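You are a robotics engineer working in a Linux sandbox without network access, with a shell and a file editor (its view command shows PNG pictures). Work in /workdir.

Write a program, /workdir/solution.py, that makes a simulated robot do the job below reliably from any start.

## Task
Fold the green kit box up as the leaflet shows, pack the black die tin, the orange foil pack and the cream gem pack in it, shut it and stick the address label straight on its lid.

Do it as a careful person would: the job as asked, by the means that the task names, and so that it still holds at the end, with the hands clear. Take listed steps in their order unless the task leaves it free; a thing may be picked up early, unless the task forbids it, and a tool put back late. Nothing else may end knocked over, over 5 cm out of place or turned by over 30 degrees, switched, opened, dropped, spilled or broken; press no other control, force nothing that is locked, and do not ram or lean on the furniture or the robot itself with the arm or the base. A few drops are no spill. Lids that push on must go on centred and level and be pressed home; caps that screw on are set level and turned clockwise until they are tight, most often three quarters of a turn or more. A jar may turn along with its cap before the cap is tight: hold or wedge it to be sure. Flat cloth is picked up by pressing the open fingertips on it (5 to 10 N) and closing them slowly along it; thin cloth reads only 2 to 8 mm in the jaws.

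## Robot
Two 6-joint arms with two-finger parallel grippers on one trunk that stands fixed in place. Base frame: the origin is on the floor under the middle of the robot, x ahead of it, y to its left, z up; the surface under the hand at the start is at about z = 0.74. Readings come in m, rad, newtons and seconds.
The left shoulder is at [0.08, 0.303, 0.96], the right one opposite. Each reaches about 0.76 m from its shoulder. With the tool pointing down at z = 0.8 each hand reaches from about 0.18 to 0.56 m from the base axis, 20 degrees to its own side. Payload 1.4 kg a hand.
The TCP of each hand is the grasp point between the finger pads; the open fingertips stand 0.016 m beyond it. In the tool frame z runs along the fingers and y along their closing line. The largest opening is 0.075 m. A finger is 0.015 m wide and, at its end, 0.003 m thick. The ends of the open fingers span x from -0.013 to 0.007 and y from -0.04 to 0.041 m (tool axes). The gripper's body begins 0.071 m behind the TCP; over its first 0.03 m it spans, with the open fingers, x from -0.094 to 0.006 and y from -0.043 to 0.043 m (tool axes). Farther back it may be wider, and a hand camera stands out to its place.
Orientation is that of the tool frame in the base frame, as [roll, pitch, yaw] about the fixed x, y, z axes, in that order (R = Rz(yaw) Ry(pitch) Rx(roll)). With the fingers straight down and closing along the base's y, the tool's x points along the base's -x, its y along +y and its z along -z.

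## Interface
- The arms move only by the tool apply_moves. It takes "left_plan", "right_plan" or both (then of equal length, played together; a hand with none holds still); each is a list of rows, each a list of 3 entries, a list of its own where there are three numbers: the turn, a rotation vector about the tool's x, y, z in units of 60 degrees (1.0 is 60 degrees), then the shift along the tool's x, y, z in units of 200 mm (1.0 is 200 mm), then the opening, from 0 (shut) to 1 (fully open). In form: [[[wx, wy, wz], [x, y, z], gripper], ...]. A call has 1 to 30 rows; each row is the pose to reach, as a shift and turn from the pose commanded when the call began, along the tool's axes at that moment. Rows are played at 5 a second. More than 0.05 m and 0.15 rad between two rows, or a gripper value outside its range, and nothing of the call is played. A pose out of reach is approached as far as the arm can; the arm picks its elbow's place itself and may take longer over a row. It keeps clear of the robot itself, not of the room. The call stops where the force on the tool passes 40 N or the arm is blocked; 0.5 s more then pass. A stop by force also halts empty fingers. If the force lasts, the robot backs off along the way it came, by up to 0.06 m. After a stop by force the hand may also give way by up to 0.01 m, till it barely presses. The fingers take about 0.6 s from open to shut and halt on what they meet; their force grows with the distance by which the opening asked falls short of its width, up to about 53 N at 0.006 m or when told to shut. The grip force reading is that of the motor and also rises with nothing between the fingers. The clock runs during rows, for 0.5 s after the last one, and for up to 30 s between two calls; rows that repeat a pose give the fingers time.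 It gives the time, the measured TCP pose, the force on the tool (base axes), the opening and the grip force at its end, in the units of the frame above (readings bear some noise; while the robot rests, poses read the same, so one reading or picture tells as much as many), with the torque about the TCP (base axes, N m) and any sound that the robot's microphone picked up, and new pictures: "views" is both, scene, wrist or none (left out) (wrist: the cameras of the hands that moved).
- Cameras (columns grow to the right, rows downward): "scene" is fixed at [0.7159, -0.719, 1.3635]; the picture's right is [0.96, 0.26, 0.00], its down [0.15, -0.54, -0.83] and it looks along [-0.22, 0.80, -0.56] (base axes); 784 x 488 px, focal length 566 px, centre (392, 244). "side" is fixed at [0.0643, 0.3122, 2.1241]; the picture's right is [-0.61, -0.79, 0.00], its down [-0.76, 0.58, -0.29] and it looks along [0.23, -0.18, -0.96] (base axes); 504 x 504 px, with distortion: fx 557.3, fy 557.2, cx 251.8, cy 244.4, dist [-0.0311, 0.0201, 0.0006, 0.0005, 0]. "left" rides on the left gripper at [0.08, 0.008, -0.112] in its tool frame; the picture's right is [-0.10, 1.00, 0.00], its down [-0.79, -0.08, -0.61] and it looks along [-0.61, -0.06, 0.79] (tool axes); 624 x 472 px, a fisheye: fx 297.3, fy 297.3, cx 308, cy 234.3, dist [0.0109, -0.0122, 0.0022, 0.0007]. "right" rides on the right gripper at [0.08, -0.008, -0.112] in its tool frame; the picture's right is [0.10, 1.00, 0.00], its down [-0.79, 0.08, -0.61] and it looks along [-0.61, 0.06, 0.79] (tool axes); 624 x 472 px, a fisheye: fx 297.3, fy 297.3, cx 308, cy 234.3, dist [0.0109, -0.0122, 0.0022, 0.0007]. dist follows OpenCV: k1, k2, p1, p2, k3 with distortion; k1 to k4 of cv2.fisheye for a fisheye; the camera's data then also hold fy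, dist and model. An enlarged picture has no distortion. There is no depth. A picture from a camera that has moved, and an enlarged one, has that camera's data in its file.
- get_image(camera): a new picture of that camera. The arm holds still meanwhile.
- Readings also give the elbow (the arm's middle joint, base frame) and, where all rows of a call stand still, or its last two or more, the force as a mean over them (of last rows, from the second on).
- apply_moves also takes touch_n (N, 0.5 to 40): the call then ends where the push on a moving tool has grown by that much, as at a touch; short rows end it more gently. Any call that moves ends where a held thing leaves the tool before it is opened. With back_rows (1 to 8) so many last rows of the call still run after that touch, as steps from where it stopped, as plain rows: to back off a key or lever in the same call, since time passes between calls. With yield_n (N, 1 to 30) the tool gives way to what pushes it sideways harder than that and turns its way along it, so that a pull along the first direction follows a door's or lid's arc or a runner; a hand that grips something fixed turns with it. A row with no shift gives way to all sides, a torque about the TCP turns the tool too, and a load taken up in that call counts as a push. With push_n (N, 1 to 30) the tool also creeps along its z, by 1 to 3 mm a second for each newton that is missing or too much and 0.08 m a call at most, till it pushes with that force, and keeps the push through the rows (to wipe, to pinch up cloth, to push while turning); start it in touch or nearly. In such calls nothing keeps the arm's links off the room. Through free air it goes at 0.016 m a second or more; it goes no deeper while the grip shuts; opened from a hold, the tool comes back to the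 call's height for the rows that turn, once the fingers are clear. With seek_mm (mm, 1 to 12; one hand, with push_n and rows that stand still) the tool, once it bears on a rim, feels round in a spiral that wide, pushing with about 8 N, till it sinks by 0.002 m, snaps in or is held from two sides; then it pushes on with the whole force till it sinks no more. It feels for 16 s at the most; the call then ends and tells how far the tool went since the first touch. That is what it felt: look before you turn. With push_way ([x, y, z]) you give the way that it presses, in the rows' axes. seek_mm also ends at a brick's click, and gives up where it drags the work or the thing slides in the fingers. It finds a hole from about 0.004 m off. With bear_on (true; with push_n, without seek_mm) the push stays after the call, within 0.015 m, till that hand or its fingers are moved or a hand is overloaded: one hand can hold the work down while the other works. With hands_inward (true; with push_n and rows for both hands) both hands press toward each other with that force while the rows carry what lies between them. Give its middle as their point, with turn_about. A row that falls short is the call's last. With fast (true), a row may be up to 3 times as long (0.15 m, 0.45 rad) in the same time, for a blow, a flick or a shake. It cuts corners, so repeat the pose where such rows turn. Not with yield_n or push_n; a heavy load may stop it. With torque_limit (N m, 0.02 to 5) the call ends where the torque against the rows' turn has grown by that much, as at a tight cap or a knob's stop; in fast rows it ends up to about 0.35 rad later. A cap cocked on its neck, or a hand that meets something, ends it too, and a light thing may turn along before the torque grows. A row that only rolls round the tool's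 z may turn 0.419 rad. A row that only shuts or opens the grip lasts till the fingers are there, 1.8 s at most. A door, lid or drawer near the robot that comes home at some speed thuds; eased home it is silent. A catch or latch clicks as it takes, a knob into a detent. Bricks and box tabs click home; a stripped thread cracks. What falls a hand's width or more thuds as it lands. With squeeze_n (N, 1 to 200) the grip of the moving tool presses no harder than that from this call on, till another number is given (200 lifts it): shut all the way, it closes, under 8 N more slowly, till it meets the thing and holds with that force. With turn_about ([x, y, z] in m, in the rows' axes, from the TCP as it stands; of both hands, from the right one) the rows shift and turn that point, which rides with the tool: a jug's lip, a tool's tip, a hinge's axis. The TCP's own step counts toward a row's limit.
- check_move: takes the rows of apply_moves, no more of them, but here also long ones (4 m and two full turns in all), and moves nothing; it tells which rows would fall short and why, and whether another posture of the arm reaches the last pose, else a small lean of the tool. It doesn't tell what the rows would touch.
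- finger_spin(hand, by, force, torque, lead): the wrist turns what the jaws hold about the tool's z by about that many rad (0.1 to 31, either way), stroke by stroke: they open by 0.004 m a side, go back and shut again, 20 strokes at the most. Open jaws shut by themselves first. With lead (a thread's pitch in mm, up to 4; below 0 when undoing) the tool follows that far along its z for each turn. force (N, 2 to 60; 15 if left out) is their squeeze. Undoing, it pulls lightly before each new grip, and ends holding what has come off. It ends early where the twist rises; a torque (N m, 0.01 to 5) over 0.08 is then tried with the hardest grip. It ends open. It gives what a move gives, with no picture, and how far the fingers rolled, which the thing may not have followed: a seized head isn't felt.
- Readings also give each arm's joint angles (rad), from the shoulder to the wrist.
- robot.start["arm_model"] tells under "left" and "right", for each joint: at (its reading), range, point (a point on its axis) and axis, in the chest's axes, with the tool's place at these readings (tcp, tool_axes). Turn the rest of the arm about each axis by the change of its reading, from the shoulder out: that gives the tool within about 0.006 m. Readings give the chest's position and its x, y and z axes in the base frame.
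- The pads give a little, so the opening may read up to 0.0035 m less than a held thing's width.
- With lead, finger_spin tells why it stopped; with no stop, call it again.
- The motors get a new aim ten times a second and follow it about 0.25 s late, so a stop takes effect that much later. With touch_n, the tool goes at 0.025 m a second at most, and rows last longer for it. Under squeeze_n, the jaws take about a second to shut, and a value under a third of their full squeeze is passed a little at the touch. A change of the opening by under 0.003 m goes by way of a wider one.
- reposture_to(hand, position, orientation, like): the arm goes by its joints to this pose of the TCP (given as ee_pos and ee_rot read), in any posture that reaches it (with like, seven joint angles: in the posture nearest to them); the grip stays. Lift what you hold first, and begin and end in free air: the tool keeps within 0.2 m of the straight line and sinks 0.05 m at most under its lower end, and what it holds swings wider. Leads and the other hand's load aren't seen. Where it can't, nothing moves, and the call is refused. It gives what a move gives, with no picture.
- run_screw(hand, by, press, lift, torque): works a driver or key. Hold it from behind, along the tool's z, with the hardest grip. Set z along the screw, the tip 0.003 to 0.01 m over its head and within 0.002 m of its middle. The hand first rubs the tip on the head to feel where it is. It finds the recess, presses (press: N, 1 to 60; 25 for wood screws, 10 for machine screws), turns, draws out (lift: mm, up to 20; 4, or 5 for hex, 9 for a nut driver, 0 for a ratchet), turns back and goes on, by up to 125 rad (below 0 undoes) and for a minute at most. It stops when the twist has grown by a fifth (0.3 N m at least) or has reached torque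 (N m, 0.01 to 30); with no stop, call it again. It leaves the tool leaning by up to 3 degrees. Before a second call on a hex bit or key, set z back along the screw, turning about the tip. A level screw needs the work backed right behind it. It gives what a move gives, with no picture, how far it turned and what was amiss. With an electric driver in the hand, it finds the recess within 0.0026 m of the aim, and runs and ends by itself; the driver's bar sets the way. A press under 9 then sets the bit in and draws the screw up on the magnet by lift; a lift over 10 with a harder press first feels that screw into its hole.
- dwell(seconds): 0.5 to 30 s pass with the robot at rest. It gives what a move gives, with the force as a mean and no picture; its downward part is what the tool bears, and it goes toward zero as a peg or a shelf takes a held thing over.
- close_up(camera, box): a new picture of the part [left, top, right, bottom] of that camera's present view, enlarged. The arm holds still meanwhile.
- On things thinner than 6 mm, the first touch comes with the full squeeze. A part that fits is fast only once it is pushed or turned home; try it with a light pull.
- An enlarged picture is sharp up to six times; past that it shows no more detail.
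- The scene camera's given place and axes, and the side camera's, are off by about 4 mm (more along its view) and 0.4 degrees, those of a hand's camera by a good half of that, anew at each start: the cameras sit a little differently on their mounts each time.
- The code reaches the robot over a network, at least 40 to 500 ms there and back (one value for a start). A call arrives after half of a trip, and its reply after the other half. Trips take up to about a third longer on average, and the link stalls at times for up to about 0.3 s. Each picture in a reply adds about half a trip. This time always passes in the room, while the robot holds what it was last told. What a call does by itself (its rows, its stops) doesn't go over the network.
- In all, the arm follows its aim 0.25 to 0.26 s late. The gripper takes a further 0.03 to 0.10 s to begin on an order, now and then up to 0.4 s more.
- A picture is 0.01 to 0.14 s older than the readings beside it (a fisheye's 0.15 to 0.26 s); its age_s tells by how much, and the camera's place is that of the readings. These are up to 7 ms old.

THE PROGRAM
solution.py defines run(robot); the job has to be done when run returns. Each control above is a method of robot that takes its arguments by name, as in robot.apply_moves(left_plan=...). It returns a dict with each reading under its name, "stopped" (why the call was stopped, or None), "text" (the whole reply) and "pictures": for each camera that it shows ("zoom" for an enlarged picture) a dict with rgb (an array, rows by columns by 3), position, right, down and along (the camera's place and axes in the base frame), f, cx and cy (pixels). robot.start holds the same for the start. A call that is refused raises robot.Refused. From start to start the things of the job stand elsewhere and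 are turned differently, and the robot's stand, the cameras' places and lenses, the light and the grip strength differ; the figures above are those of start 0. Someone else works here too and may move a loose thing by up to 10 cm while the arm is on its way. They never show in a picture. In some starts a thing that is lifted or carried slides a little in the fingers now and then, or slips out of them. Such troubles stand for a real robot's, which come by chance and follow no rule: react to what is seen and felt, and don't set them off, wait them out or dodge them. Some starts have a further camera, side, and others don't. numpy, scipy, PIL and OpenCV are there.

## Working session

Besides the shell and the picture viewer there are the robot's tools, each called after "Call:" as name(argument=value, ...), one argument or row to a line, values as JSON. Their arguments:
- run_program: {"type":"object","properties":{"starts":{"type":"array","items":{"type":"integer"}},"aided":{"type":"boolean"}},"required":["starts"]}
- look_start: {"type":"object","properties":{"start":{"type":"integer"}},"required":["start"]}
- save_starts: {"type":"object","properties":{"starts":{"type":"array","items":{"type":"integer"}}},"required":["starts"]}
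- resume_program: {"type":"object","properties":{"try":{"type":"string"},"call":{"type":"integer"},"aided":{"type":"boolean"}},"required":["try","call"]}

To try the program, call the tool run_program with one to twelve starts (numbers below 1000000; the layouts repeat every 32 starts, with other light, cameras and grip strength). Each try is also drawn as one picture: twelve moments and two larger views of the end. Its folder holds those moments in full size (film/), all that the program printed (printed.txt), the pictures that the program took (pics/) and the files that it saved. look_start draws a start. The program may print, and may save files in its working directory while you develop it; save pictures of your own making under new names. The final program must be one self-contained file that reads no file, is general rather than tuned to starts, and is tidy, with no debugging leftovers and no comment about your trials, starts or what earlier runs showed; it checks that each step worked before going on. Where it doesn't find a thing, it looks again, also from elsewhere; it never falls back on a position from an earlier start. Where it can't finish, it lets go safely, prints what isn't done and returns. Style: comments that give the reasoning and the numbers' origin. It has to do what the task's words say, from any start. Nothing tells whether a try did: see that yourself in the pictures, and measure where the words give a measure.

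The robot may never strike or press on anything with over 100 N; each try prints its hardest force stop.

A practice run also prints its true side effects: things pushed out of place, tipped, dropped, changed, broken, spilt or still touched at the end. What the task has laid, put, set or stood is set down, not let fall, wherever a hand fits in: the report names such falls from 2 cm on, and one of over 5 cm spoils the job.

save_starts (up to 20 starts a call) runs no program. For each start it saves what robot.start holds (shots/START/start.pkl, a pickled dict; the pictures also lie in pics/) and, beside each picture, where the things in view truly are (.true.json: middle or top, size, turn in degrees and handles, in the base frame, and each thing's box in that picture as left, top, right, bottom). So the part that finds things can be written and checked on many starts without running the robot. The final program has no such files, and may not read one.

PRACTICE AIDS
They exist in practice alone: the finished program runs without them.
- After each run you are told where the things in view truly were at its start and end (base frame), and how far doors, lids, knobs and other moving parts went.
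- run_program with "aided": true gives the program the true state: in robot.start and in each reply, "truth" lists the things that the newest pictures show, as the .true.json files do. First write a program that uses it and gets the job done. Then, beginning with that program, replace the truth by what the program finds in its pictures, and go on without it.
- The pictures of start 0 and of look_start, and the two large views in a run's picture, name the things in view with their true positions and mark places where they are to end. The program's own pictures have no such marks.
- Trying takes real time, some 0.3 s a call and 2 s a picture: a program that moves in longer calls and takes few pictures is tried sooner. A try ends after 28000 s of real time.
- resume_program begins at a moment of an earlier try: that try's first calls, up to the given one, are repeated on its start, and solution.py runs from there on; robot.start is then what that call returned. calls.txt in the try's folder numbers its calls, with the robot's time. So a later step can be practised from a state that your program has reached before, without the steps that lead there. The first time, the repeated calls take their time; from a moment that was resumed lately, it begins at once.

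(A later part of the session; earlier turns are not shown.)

```bash
cd /workdir; wc -l src/*.py prog.py; ls runs | tail; cat solution.py
```

```text
   108 src/1_geo.py
   330 src/2_arm.py
   396 src/3_see.py
   372 src/4_job.py
   315 src/5_fold.py
   190 src/6_pack.py
   121 src/7_shut.py
   148 src/8_label.py
    36 src/9_run.py
  2016 prog.py
  4032 total
085_start0
086_start0
087_start3
088_start1
088_start4
088_start6
088_start7
089_start4
090_start4
091_start4
import sys; sys.path[:0]=['/workdir','/workdir/dev']
from devjob import *
class D(Dev):
    def go(s,paths,**k):
        super().go(paths,_frame=sys._getframe(1),**k)
        if sys._getframe(1).f_code.co_name=='tuck_lid' and s.right in paths and getattr(s,'k',0)>1: s.peek('lid flap back','left')
        s.k=getattr(s,'k',0)+1
def run(robot): drive(robot,D,['tuck_lid'],'/workdir/runs/088_start4/failed.pkl')
```

```bash
cd /workdir; cat mk.sh sm.sh lg.sh dev/full.py; cat dev/hook.py dev/devjob.py; cat dev/ed.py
```

```text
#!/bin/bash
cd /workdir; cat src/[0-9]*.py > prog.py; mkdir -p bak; cp prog.py bak/$(date +%H%M%S).py; python -c "import prog"
#!/bin/bash
# sm.sh N : one-screen summary of the newest N runs
for d in $(ls -d runs/* | tail -${1:-1}); do echo "## $d $(grep -c ' look ' $d/log.txt) looks, $(grep -c '^drag' $d/log.txt) drags; $(grep '^==' $d/log.txt | awk '{printf "%s:%s ",substr($2,1,8),$4}')"; grep -h 'STOP\|FAILED\|REFUSED\|^target\|^cal' $d/log.txt | cut -c1-${W:-230}; done
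#!/bin/bash
# lg.sh [from-step] : log of the newest run, short
d=${D:-$(ls -d runs/* | tail -1)}; if [ -n "$1" ]; then sed -n "/== $1/,\$p" $d/log.txt; else cat $d/log.txt; fi | grep -v "${V:- pinch \| release }" | cut -c1-${W:-200}
import sys; sys.path[:0]=['/workdir','/workdir/dev']
from devjob import *
def run(robot): drive(robot,Dev,STEPS)
"""dev harness: logs, records views with truth, checkpoints"""
import sys,pickle,time,copy,traceback,os
sys.path[:0]=['/workdir','/workdir/dev']
import numpy as np, prog
from prog import *
np.set_printoptions(precision=1,suppress=True,linewidth=200)
class Count:
    def __init__(s,robot,n=0): s.robot=robot; s.n=n; s.start=robot.start; s.Refused=robot.Refused; s.truth={}; s.clock=0; s.pics=0
    def __getattr__(s,k):
        if k.startswith('__'): raise AttributeError(k)
        f=getattr(s.robot,k)
        def g(**a):
            s.n+=1
            try: r=f(**a)
            except s.Refused as e: print('  REFUSED',k,str(e)[:200]); raise
            s.clock=r.get('clock',s.clock)
            if k in('get_image','close_up'):
                s.pics+=1
                for t in r.get('truth',[]): s.truth[t['name']]=dict(t,n=s.n)
            extra=[l[:170] for l in r['text'].split('\n') if l and not l.startswith(('left_','right_','chest','clock','truth')) and 'joints allow' not in l and 'stops so far' not in l]
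            if extra and k!='get_image': print('  !',s.n,extra)
            return r
        return g
GAINS={}
def record(job,tag,**k):
    def strip(v):
        if isinstance(v,list): return [strip(x) for x in v]
        if isinstance(v,View):
            w=copy.copy(v); w.__dict__={a:b for a,b in v.__dict__.items() if a not in('image','images','arm','lens')}; w.lens={a:b for a,b in v.lens.items() if a!='rgb'}
            w.png=cv2.imencode('.png',v.lens['rgb'])[1]; w.armname=v.arm.name if v.arm else None; return w
        return copy.deepcopy(v)
    rig=job.rig
    with open('rec.pkl','ab') as f: pickle.dump(dict(tag=tag,n=rig.robot.n,truth=copy.deepcopy(rig.robot.truth),place=job.box.place.copy(),angles=dict(job.angles),arms=copy.deepcopy(rig.arms),scene_error=rig.scene_error,**{a:strip(b) for a,b in k.items()}),f)
def records(d):
    with open(d+'/rec.pkl','rb') as f:
        while True:
            try: r=pickle.load(f)
            except EOFError: return
            def fix(v):
                if isinstance(v,list): [fix(x) for x in v]
                if isinstance(v,View):
                    v.lens['rgb']=cv2.imdecode(v.png,1); v.arm={a.name:a for a in r['arms']}.get(v.armname); v.gains=getattr(v,'gains',None) if hasattr(v,'gains') else GAINS.setdefault((d,v.armname),v.cast()); v.prepare()
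            for v in r.values(): fix(v)
            yield r
def true_box(truth,fresh=0):
    A={k[14:].replace('lid wing','wing').replace('tuck flap','flap'):t['now'] for k,t in truth.items() if 'now' in t and t['n']>=fresh}
    t=truth.get('green kit box'); B=flat_pose(t['centre'][0]*1000,t['centre'][1]*1000,t['yaw']) if t and t['n']>=fresh else None
    for w,sg in(('front',-1),('back',1)):
        for k in('left','right'):
            e=truth.get(f'green kit box {k} {w} ear')
            if e and e['n']>=fresh and w+' wall' not in A and B is not None and 'axis' in e:
                a=B[:3,:3].T@e['axis']; A[w+' wall']=(atan(a[2],sg*a[1])+20)%180-20
    return B,A
def true_pose(t): return flat_pose(t['centre'][0]*1000,t['centre'][1]*1000,t['yaw'],t['foot_top_z'][0]*1000-740)
def short(n): return n.replace('right ','R').replace('left ','L').replace(' wall','').replace(' ','')
def save(job,name):
    r=job.rig.robot; job=copy.copy(job); job.__class__=Job; job.rig.robot=None
    with open(name+'.pkl','wb') as f: pickle.dump((job,r.n,r.truth),f)
    job.rig.robot=r; print('==',name,'call',r.n,'t',round(r.clock))
def drive(robot,cls,steps,ck=None):
    sys.stdout=open('log.txt','w',buffering=1)
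    if ck:
        job,n,truth=pickle.load(open(ck,'rb')); job.__class__=cls; job.rig.robot=Count(robot,n); job.rig.robot.truth=truth; upgrade(job)
    else: job=cls(Count(robot))
    try:
        for s in steps: getattr(job,s)(); save(job,s)
    except Exception as e: print('FAILED',repr(e),[f'{f.name}:{f.lineno}' for f in traceback.extract_tb(e.__traceback__)][1:]); save(job,'failed')
    return job
def checkpoint_at(run,n,base=None):
    """job state just after the look that ended at call n"""
    import glob
    out=f'/workdir/ck/{os.path.basename(run)}_{n}.pkl'
    if not os.path.exists(out):
        job,_,_=pickle.load(open(base or [p for p in glob.glob(run+'/*.pkl') if 'rec' not in p][0],'rb'))
        r=next(r for r in records(run) if r['n']==n and r['tag']=='track')
        job.rig.arms=job.rig.left,job.rig.right=job.left,job.right=r['arms']; job.box.place=r['place']; job.angles.update(r['angles'])
        Job.track(job,r['views'],r['moved']); pickle.dump((job,n,r['truth']),open(out,'wb'))
    return out
STEPS='survey place_blank prise_sides raise_front_wall turn_in_ears lock_right lock_left pack_goods prepare_lid shut_lid stick_label'.split()
def after(step): return STEPS[STEPS.index(step)+1:]

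def upgrade(job):
    r=job.rig; r.carriers={'left':r.left,'right':r.right,'scene':None}
    if not hasattr(r,'gains'): r.gains=dict.fromkeys(r.carriers,np.ones(3))
    new=kit_box(); new.place=job.box.place; new.angles=job.angles; job.box=new
    new=address_label(); new.place=job.label.place; job.label=new
    if not hasattr(job,'wall'): job.wall=590
from hook import *
def f(v): return '('+','.join('%.0f'%x if abs(x)>=10 else '%.1f'%x for x in v)+')'
class Dev(Job):
    verbose=True
    def calibrate(s,views,scenes):
        record(s,'survey',views=views,scenes=scenes); t=time.time(); ok=super().calibrate(views,scenes); B,_=true_box(s.rig.robot.truth)
        print('cal',ok,round(time.time()-t,1),'s',f(difference(B,s.box.place)[2:5]) if B is not None else ''); return ok
    def adjust(s,sights,blank):
        m=super().adjust(sights,blank); print(' adjust',len(sights),round(m,2)); return m
    def workplace(s):
        t=super().workplace(); print('target',t,'edge',s.near_edge,'wall',s.wall,'label',f(s.label.place[:2,3]),round(yaw_of(s.label.place))); return t
    def drag(s,turn,shift):
        print('drag',round(turn),f(shift[:2])); s.verbose=False
        try: super().drag(turn,shift)
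        finally: s.verbose=True
    def track(s,views,moved):
        record(s,'track',views=views,moved=moved); old=dict(s.angles); B0=s.box.place; r=super().track(views,moved)
        B,A=true_box(s.rig.robot.truth,s.rig.robot.n-len(views)+1)
        print(' look',s.rig.robot.n,'%.2f %d'%r[:2],f([*s.box.place[:2,3],yaw_of(s.box.place)]),'err',f(difference(B,s.box.place)[2:5]) if B is not None else '',
              ' '.join('%s %.0f/%s'%(short(k),v,'%.0f'%A[k] if k in A else '?') for k,v in s.angles.items() if k in moved or abs(v-old[k])>2.5 or abs(v-A.get(k,v))>3))
        return r
    def go(s,paths,**k):
        fr=k.pop('_frame',None) or sys._getframe(1)
        try: super().go(paths,**k)
        except Unfinished as e: print('  STOP',fr.f_code.co_name,fr.f_lineno,repr(e)[:150]); raise
        finally:
            if s.verbose and fr.f_code.co_name not in('park','survey'):
                B=s.box.place; o=''
                for a,p in paths.items():
                    g=p[-1]; q=carry(inverse(B)@g.tool,g.point)
                    o+=' %s %s e%s r%.0f F%s w%.1f'%(a.name[0].upper(),f(q),f(carry(inverse(B)@a.tool,g.point)-q),norm(difference(g.tool,a.tool)[:3]),f(np.round(B[:3,:3].T@a.force)),a.width)
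                print('  .',s.rig.robot.n,fr.f_code.co_name+o.replace('.0,',',').replace('.0)',')'))
    def peek(s,names='',cam='side'):
        n=s.rig.robot.n; s.rig.robot.get_image(camera=cam); B,A=true_box(s.rig.robot.truth,n+1)
        print('   peek',' '.join('%s %.0f'%(short(k),v) for k,v in A.items() if any(x in short(k) for x in names.split())),f([*B[:2,3],yaw_of(B)]) if B is not None else '')
        return A
    def zoom(s,p,half=110,cam='scene'):
        v=s.rig.view(cam); P=carry(s.box.place,p); x,y=v.pixels(P); r=half*v.lens['f']/norm(P-v.eye)
        s.rig.robot.close_up(camera=cam,box=[int(x-r),int(y-r*.75),int(x+r),int(y+r*.75)])
    def tr(s,good):
        k=[k for k in s.rig.robot.truth if k.endswith(good.name)]; t=s.rig.robot.truth[k[0]] if k else None
        if not t or t['n']<s.rig.robot.n-2: return 'unseen'
        c=carry(good.model.place,(0,0,good.size[2]/2)); return 'err '+f(c-(np.array(t['centre'])*1000-Z*740))+' %.1f'%((yaw_of(good.model.place)-t['yaw']+(90 if 'gem' in good.name else 0)+90)%180-90)
    def spot_good(s,good,views,near,radius):
        record(s,'good',views=[views],good=good.name,gplace=flat_pose(*near,0),radius=radius); r=super().spot_good(good,views,near,radius); P=good.model.place; Q=inverse(s.box.place)@P
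        print(' spot',s.rig.robot.n,good.name,r,f([*P[:3,3],yaw_of(P)]),'inbox'+f([*Q[:3,3],(yaw_of(Q)+90)%180-90]) if norm(Q[:2,3])<130 else '',s.tr(good)); return r
    def in_hand(s,good,held):
        h=super().in_hand(good,held); print(' in_hand',s.rig.robot.n,f(difference(s.left.tool@held,good.model.place)),f(difference(held,h)),'pitch %.0f'%atan(h[2,0],-h[0,0]),s.tr(good)); return h
    def ltr(s):
        s.rig.robot.get_image(camera='scene'); t=s.rig.robot.truth.get('address label'); B,_=true_box(s.rig.robot.truth,s.rig.robot.n)
        if t['n']<s.rig.robot.n or B is None: return 'unseen'
        return 'truth inbox '+f(carry(inverse(B),np.array(t['centre'])*1000-Z*740))+' yaw %.1f tilt %s z %s'%(wrap(t['yaw']-yaw_of(B)),t['tilt'],f(np.array(t['foot_top_z'])*1000-740))
    def fitlog(s):
        L=s.label
        def fit(views,*a,**k):
            record(s,'label',views=views,lplace=L.place); r=Sheet.fit(L,views,*a,**k); Q=inverse(s.box.place)@L.place
            print(' label',s.rig.robot.n,'%.2f %d'%r[:2],'inbox',f([*Q[:3,3],yaw_of(Q)]),f(list(L.angles.values())),s.ltr()); return r
        L.fit=fit
    def stick_label(s):
        s.fitlog()
        try: super().stick_label()
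        finally: del s.label.fit
    def plan_peel(s):
        h,sl=super().plan_peel(); print('peel',sl,f(h[:3,0])); return h,sl
    def label_in_hand(s,held):
        h=super().label_in_hand(held); print(' held',None if h is None else f(difference(held,h))); return h
    def tab(s,side,tag=''):
        k='right' if side>0 else 'left'; n=s.rig.robot.n
        for cam in(('left','right')[side<0],'scene','side'):
            try: s.rig.robot.get_image(camera=cam)
            except s.rig.robot.Refused: continue
            A=true_box(s.rig.robot.truth,n+1)[1]
            if all(k+' '+w in A for w in('outer wall','wall top','inner wall')): break
        o,t,i=(A.get(k+' '+w,np.nan) for w in('outer wall','wall top','inner wall')); a=s.arm(side)
        x=98.4+69*cos(o)+6.7*cos(o+t)+70.9*cos(o+t+i); z=1.5+69*sin(o)+6.7*sin(o+t)+70.9*sin(o+t+i)
        print('   tab',tag,'%.1f %.1f %.1f x %.1f z %.1f'%(o,t,i,x,z),'w %.1f'%a.width,'F',f(np.round(s.box.place[:3,:3].T@a.force)),'clicks',s.rig.clicks)
"""edit helpers: method(file,name,text) replaces a whole method; sub(file,old,new) must match once"""
import re,glob
def path(n): return glob.glob(f'/workdir/src/{n}_*.py')[0]
def sub(n,old,new,count=1):
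    p=path(n); s=open(p).read(); assert s.count(old)==count,(s.count(old),old); open(p,'w').write(s.replace(old,new))
def method(n,name,text):
    p=path(n); s=open(p).read(); m=re.search(rf'^    def {name}\(.*?(?=^    def |^    @|^\S|\Z)',s,re.S|re.M); assert m,name
    tail=re.search(r'\n*\Z',m[0])[0]
    open(p,'w').write(s[:m.start()]+(text.strip('\n')+tail if text else tail[2:])+s[m.end():])
```

```bash
cd /workdir; cat src/1_geo.py src/2_arm.py
```

```text
"""Fold the green kit box, pack its three goods, shut it and label its lid.

Lengths are in mm, angles in degrees and forces in N. The world is the robot's base frame
with z counted from the table top. The box's own frame has its origin in the middle of its
floor, x along its length and y toward its lid; the box is worked with its lid away from the
robot, so that its x points to the robot's right.

The arms are soft and their readings are some degrees off, so the program first measures both
arms against the flat blank. From then on a model of the box, a tree of panels and creases, is
fitted to the pictures after every step: it says where the box has drifted and whether the
step took.
"""
import re

import cv2
import numpy as np

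TABLE = 740.0  # height of the table top in the base frame
X, Y, Z = np.eye(3)


class Unfinished(Exception):
    """A step cannot be done; the text says which."""


class Blocked(Unfinished):
    """A move was stopped by force, or a pose is out of reach."""


class Dropped(Unfinished):
    """What a hand carried has left its fingers."""


# ---------------------------------------------------------------------------- geometry

def sin(angle):
    return np.sin(np.radians(angle))


def cos(angle):
    return np.cos(np.radians(angle))


def atan(y, x):
    return np.degrees(np.arctan2(y, x))


def wrap(angle):
    return (angle + 180) % 360 - 180


def norm(v):
    return np.linalg.norm(v, axis=-1)


def unit(v):
    v = np.asarray(v, float)
    return v / np.maximum(norm(v), 1e-9)[..., None]


def rotation(vector):
    return cv2.Rodrigues(np.radians(np.asarray(vector, float)))[0]


def rotation_vector(matrix):
    return np.degrees(cv2.Rodrigues(np.ascontiguousarray(matrix[:3, :3]))[0].ravel())


def pose(matrix=np.eye(3), place=(0, 0, 0)):
    result = np.eye(4)
    result[:3, :3], result[:3, 3] = matrix, place
    return result


def flat_pose(x, y, yaw, z=0):
    return pose(rotation(Z * yaw), (x, y, z))


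def yaw_of(frame):
    return atan(frame[1, 0], frame[0, 0])


def inverse(frame):
    return pose(frame[:3, :3].T, -frame[:3, :3].T @ frame[:3, 3])


def carry(frame, points):
    return np.asarray(points, float) @ frame[:3, :3].T + frame[:3, 3]


def twist(step, about=np.zeros(3)):
    """The motion that turns by step[:3] about a point and shifts by step[3:]."""
    turn = rotation(step[:3])
    return pose(turn, about - turn @ about + step[3:])


def difference(a, b):
    """The turn and the shift from pose a to pose b, in the axes of a."""
    step = inverse(a) @ b
    return np.r_[rotation_vector(step), step[:3, 3]]


def grid(xs, ys, z=0):
    """Points of a level plane, as a picture with x down its rows and y along them."""
    x, y = np.meshgrid(xs, ys, indexing='ij')
    return np.stack([x, y, np.full(x.shape, z)], -1).astype(float)


# ---------------------------------------------------------------------------- the arms

# The links as robot.start["arm_model"] gives them, with the upper arm upright, the forearm
# level and the fingers down: the step from each joint to the next, and the next one's axis.
LINKS = [((0, 0, 0), Z), ((20, 0, 220), Y), ((0, 0, 264), Y),
         ((245, 0, 60), Y), ((0, 0, -74), X), ((0, 0, 0), Z)]
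WRIST = np.array([-44, 0, -166.3])  # where the last two axes meet, in the tool frame
FLANGE = inverse(pose(np.diag([-1., 1, -1]), WRIST))
# The joints' ranges from that posture, less 2 degrees so that no row ends at a stop.
LOWEST = np.array([-140, -86, -86, -176, -86, -116])
HIGHEST = np.array([140, 116, 83, -4, 86, 116])
# N mm a degree, measured by pressing on the table. The wrist is the soft part: a fingertip
# gives way sideways by 3.5 mm a newton.
STIFFNESS = np.radians([370, 370, 370, 19, 16, 12]) * 1000
TIP = (0, 0, 16)  # the end of the shut fingers, in the tool frame
PALM = (6, 0, -64)  # the edge of the rack between the fingers' roots
JAWS = 75  # the largest opening

# Balls that cover a hand, as x, y, z and radius in the tool frame. They tell what the robot
# hides in a picture. A finger's y counts from its pad.
FINGER_BALLS = np.array([(0, 1, 10, 9), (-7, 3, -3, 15), (-14, 6, -19, 22),
                         (-9, 15, -46, 25), (-42, 12, -44, 22), (-72, 12, -58, 22)], float)
BODY_BALLS = np.array([(-16, 26, -80, 27), (-16, -26, -80, 27), (-70, 26, -80, 30),
                       (-70, -26, -80, 30), (-44, 0, -120, 42), (-44, 0, -170, 48),
                       (20, 0, -128, 17), (52, 0, -128, 17), (94, 0, -126, 32)], float)

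# What separates an arm's readings from the truth, and how large each part may be expected to
# be: the joints' zeros, their sag per N m, their play, the turn and shift of the arm's foot
# and those of its camera's mount (the last from the task's "good half" of 0.4 deg and 4 mm).
ZEROS, SAG, PLAY, FOOT, MOUNT = (slice(i, i + 6) for i in range(0, 30, 6))
ERROR_SIZES = np.repeat([2, 2, 0.3, 0.3, 0.3, 0.3, 0.4, 4, 0.2, 2], 3)


def camera_pose(picture):
    axes = np.array([picture[axis] for axis in ('right', 'down', 'along')]).T
    return pose(rotation(rotation_vector(axes)), np.array(picture['position']) * 1000 - Z * TABLE)


class Goal:
    """A true tool pose with an opening, and the force that a point of the tool is to exert."""

    def __init__(self, tool, width=None, force=(0, 0, 0), point=TIP):
        self.tool, self.width = tool, width
        self.force, self.point = np.array(force, float), np.array(point, float)

    def but(self, **changes):
        return Goal(**{**vars(self), **changes})

    def shifted(self, shift):
        return self.but(tool=pose(place=shift) @ self.tool)

    def backed(self, distance):
        return self.shifted(-self.tool[:3, 2] * distance)

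    def toward(self, other, part):
        step = difference(self.tool, other.tool) * part
        share = part if self.force.any() and other.force.any() else float(other.force.any())
        return Goal(self.tool @ twist(step), self.width + (other.width - self.width) * part,
                    self.force + (other.force - self.force) * part,
                    self.point + (other.point - self.point) * share)


class Arm:
    """One arm: its kinematics, its errors, its last readings and what it was last told."""

    def __init__(self, name, reply):
        self.name = name
        self.side = 1 if name == 'right' else -1  # its side along the box's x
        self.foot = np.array([60, -300 * self.side, 0.])
        self.errors = np.zeros(len(ERROR_SIZES))
        self.read(reply)
        self.mount = inverse(self.reading) @ camera_pose(reply['pictures'][name])
        self.settle()

    def read(self, reply):
        roll, pitch, yaw = np.degrees(reply[self.name + '_ee_rot'])
        self.reading = pose(rotation(Z * yaw) @ rotation(Y * pitch) @ rotation(X * roll),
                            np.array(reply[self.name + '_ee_pos']) * 1000 - Z * TABLE)
        self.width = reply[self.name + '_width'] * 1000
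        self.force = np.array(reply[self.name + '_wrist_force'])

    def settle(self):
        """At the start and after a stop the robot's command is about where the tool stands."""
        width = self.goal.width if hasattr(self, 'goal') else min(self.width, JAWS)
        self.command, self.goal, self.synced = self.reading, Goal(self.tool, width), False

    @property
    def tool(self):
        return self.truth(self.reading)

    def chain(self, joints):
        """The tool's pose, and each joint's place and axis."""
        turn, place, places, axes = np.eye(3), self.foot, [], []
        for (step, axis), angle in zip(LINKS, joints):
            place = place + turn @ step
            places.append(place)
            axes.append(turn @ axis)
            turn = turn @ rotation(axis * angle)
        return pose(turn, place) @ FLANGE, np.array(places), np.array(axes)

    def joints(self, tool):
        """The joint angles for a tool pose, and by how much it is out of reach (0 if not)."""
        wrist = carry(tool, WRIST) - self.foot
        swing = atan(wrist[1], wrist[0])
        fingers = rotation(-Z * swing) @ tool[:3, 2]
        pitch, yaw = atan(-fingers[0], -fingers[2]), np.degrees(np.arcsin(fingers[1].clip(-1, 1)))
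        (out, _, up), (_, _, upper), (ahead, _, crank), (_, _, drop) = (s for s, _ in LINKS[1:5])
        x = np.hypot(*wrist[:2]) - out - drop * sin(pitch)
        z = wrist[2] - up - drop * cos(pitch)
        fore = np.hypot(ahead, crank)
        span = (x * x + z * z - upper ** 2 - fore ** 2) / (2 * upper * fore)
        bend = np.degrees(np.arccos(np.clip(span, -1, 1)))
        shoulder = atan(x, z) - atan(fore * sin(bend), upper + fore * cos(bend))
        elbow = bend - atan(ahead, crank)
        hand = rotation(Z * swing) @ rotation(Y * pitch) @ rotation(X * yaw)
        roll = yaw_of(hand.T @ tool[:3, :3] @ FLANGE[:3, :3].T)
        joints = np.array([swing, shoulder, elbow, pitch - shoulder - elbow, yaw, roll])
        excess = np.maximum(0, np.maximum(LOWEST - joints, joints - HIGHEST)).sum()
        # Near full stretch the tool ends centimetres off its command, and with the fourth joint
        # near its stop that begins sooner.
        return joints, excess + 100 * max(0, span - 0.92) + max(0, min(joints[3] + 11, -elbow - 36))

    def posture(self, reading):
        """The joint angles at a reading, and the torques of the arm's own weight in N m."""
        joints = self.joints(reading)[0]
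        tool, places, axes = self.chain(joints)
        # Rough masses of a light arm, each with the last joint that carries it. The fitted
        # sag takes up their scale.
        masses = [((places[1] + places[2]) / 2, 0.6, 1), (places[2], 0.6, 1),
                  ((places[2] + places[3]) / 2, 0.5, 2), (places[3], 0.45, 2),
                  (places[4], 0.8, 3), (carry(tool, (-30, 0, -90)), 0.6, 5)]
        torques = np.zeros(6)
        for place, mass, last in masses:
            lever = place - places
            turning = axes[:, 1] * lever[:, 0] - axes[:, 0] * lever[:, 1]
            torques[:last + 1] += 0.00981 * mass * turning[:last + 1]
        return joints, torques

    def bent(self, posture, errors):
        """The true tool pose in a posture."""
        joints, torques = posture
        joints = (joints + errors[ZEROS] + errors[SAG] * torques
                  + errors[PLAY] * np.tanh(torques / 0.1))
        return twist(errors[FOOT], self.foot + Z * 180) @ self.chain(joints)[0]

    def truth(self, reading):
        return self.bent(self.posture(reading), self.errors)

    def reading_for(self, tool):
        """What the arm reads when its tool truly has this pose."""
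        reading = tool
        for _ in range(3):
            posture = self.posture(reading)
            reading = tool @ inverse(self.bent(posture, self.errors)) @ self.chain(posture[0])[0]
        return reading

    def reaches(self, *goals, spare=0):
        """Whether these goals are in reach, with so many degrees to spare in each joint."""
        postures = (self.joints(self.reading_for(goal.tool)) for goal in goals)
        return all(excess == 0 and np.minimum(joints - LOWEST, HIGHEST - joints).min() >= spare
                   for joints, excess in postures)

    def between(self, start, end, part):
        """A goal on the way. The last joint cannot turn right round, so wide turns go by the joints."""
        goal = start.toward(end, part)
        first, last = self.joints(start.tool)[0], self.joints(end.tool)[0]
        if abs(first[5] - last[5]) > 120 and part < 1:
            goal.tool[:3, :3] = self.chain(first + (last - first) * part)[0][:3, :3]
        return goal

    def command_for(self, goal):
        """The pose to command for a goal: corrected, within reach, and set off by its force."""
        reading = self.reading_for(goal.tool)
        point = carry(reading, goal.point)
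        joints, excess = self.joints(reading)
        # At the edge of its reach the tool leans about its working point, by 25 degrees at most.
        across = rotation(Z * joints[0]) @ Y
        for _ in range(25):
            if excess == 0:
                break
            leans = [twist(np.r_[way * axis, 0, 0, 0], point) @ reading
                     for axis in (across, Z) for way in (1, -1)]
            reading = min(leans, key=lambda lean: self.joints(lean)[1])
            joints, excess = self.joints(reading)
        if excess:
            raise Blocked(f'the {self.name} arm does not reach {point.round()}')
        # The joints are springs: a force comes from commanding each one past its place.
        _, places, axes = self.chain(joints)
        torques = (axes * np.cross(point - places, goal.force)).sum(1)
        return self.chain(np.clip(joints + torques / STIFFNESS, LOWEST - 1, HIGHEST + 1))[0]

    def balls(self, goal=None):
        """Centres and radii of balls that cover the arm, as it stands or at a goal."""
        tool, width = (goal.tool, goal.width) if goal else (self.tool, self.width)
        finger = FINGER_BALLS + (0, width / 2, 0, 0)
        hand = np.vstack([finger, finger * (1, -1, 1, 1), BODY_BALLS])
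        _, places, axes = self.chain(self.joints(self.reading_for(tool))[0])
        links = [places[i] + (places[i + 1] - places[i]) * part
                 for i in (1, 2) for part in np.linspace(0, 1, 6)]
        links = np.array(links + [places[4] + axes[4] * 66])  # and the wrist's motor
        return (np.vstack([carry(tool, hand[:, :3]), links]),
                np.r_[hand[:, 3], np.full(len(links), 55)])


class Rig:
    """Both arms, moved together through goals in true poses."""

    def __init__(self, robot):
        self.robot = robot
        self.left, self.right = Arm('left', robot.start), Arm('right', robot.start)
        self.arms = (self.left, self.right)
        self.scene_error = np.eye(4)
        self.clicks, self.still = 0, True
        self.carriers = {'left': self.left, 'right': self.right, 'scene': None}
        self.gains = {camera: View(robot.start['pictures'][camera], self, arm, 1).cast()
                      for camera, arm in self.carriers.items()}

    def other(self, arm):
        return self.left if arm is self.right else self.right

    def call(self, control, **arguments):
        reply = getattr(self.robot, control)(**arguments)
        self.still = control == 'dwell'
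        for arm in self.arms:
            arm.read(reply)
        heard = re.search(r'heard:(.*)', reply['text'])
        self.clicks += heard[1].count('click') if heard else 0
        return reply

    def wait(self, seconds):
        self.call('dwell', seconds=seconds)

    def rows(self, paths, step):
        """Cut paths into rows that the robot takes: for each its leg, goals and commands."""
        goals = {arm: arm.goal for arm in paths}
        rows = [(0, goals, {arm: arm.command for arm in paths})]
        for leg in range(max(map(len, paths.values()))):
            ends = {arm: path[min(leg, len(path) - 1)] for arm, path in paths.items()}
            ends = {arm: end if end.width is not None else end.but(width=goals[arm].width)
                    for arm, end in ends.items()}
            gaps = [difference(goals[arm].tool, ends[arm].tool) for arm in paths]
            count = max(max(norm(gap[3:]) / step, norm(gap[:3]) / 7.5) for gap in gaps)
            parts = list(np.linspace(0, 1, max(1, int(np.ceil(count - 1e-6))) + 1)[1:])
            done = 0
            while parts:
                between = {arm: arm.between(goals[arm], ends[arm], parts[0]) for arm in paths}
                commands = {arm: arm.command_for(between[arm]) for arm in paths}
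                gaps = [difference(rows[-1][2][arm], commands[arm]) for arm in paths]
                # A row may span 50 mm and 8.6 degrees; a change of force counts toward that.
                if all(norm(gap[3:]) < 49 and norm(gap[:3]) < 8.5 for gap in gaps):
                    rows.append((leg, between, commands))
                    done = parts.pop(0)
                elif parts[0] - done > 1e-3:
                    parts.insert(0, (done + parts[0]) / 2)
                else:
                    raise Blocked('a path leaves the reach of its arm')
            goals = ends
        return rows[1:]

    def play(self, rows, options):
        """Play rows; if the robot stops, give the reason and the leg that it was on."""
        for first in range(0, len(rows), 30):
            batch, plans = rows[first:first + 30], {}
            for _, goals, commands in batch:
                for arm, command in commands.items():
                    step = difference(arm.command, command)
                    plans.setdefault(arm.name + '_plan', []).append(
                        [(step[:3] / 60).tolist(), (step[3:] / 200).tolist(),
                         float(np.clip(goals[arm].width / JAWS, 0, 1))])
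            reply = self.call('apply_moves', **plans, **options)
            row = re.search(r'in row (\d+)', reply['text']) if reply['stopped'] else None
            leg, goals, commands = batch[min(int(row[1]), len(batch)) - 1 if row else -1]
            for arm in commands:
                arm.goal, arm.command = goals[arm], commands[arm]
            if reply['stopped']:
                for arm in self.arms:
                    arm.settle()
                return reply['stopped'], leg
            # The robot keeps clear of itself by falling short of a row. A little does no harm.
            for arm in commands:
                short = re.search(arm.name + ' hand out of reach.*', reply['text'])
                if short and re.search(rf'\b{len(batch)}\b[^.\d]', short[0]):
                    arm.command, arm.synced = arm.reading, False
                    if norm(difference(arm.tool, arm.goal.tool)[3:]) > 15:
                        arm.settle()
                        return short[0], leg
        return None, None

    def go(self, paths, step=40, rest=0, carrying=False, **options):
        """Move arms along their lists of goals, by step mm a row, then rest for some rows."""
        holding = {arm: [arm.goal] for arm in self.arms if arm not in paths}
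        for _ in range(4):
            rows = self.rows(paths, step)
            stop, leg = self.play(rows + rows[-1:] * rest, options)
            if stop is None:
                return
            if 'left the tool' not in stop:
                break
            if carrying:
                raise Dropped(stop)
            # Card that slides out of the jaws also ends a call. Go on from there, and renew
            # the push of the other hand, which any stop takes away.
            paths = {**{arm: path[min(leg, len(path) - 1):] for arm, path in paths.items()},
                     **holding}
        raise Blocked(stop)

    def sync(self, arm):
        """In free air, command a pose outright, since rows only count from the last command."""
        if arm.synced:
            return
        matrix, place = arm.command[:3, :3], (arm.command[:3, 3] + Z * TABLE) / 1000
        angles = [atan(matrix[2, 1], matrix[2, 2]), -np.degrees(np.arcsin(matrix[2, 0])),
                  yaw_of(matrix)]
        try:
            reply = self.call('reposture_to', hand=arm.name, position=place.tolist(),
                              orientation=np.radians(angles).tolist())
        except self.robot.Refused:
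            return
        arm.synced = not reply['stopped']

    def view(self, camera):
        if not self.still:  # a picture is older than its readings, so let the arms come to rest
            self.wait(0.5)
        picture = self.robot.get_image(camera=camera)['pictures'][camera]
        arm = self.carriers[camera]
        if arm:  # a picture comes without readings, but its camera's place is one
            arm.reading = camera_pose(picture) @ inverse(arm.mount)
        return View(picture, self, arm, self.gains[camera])
```

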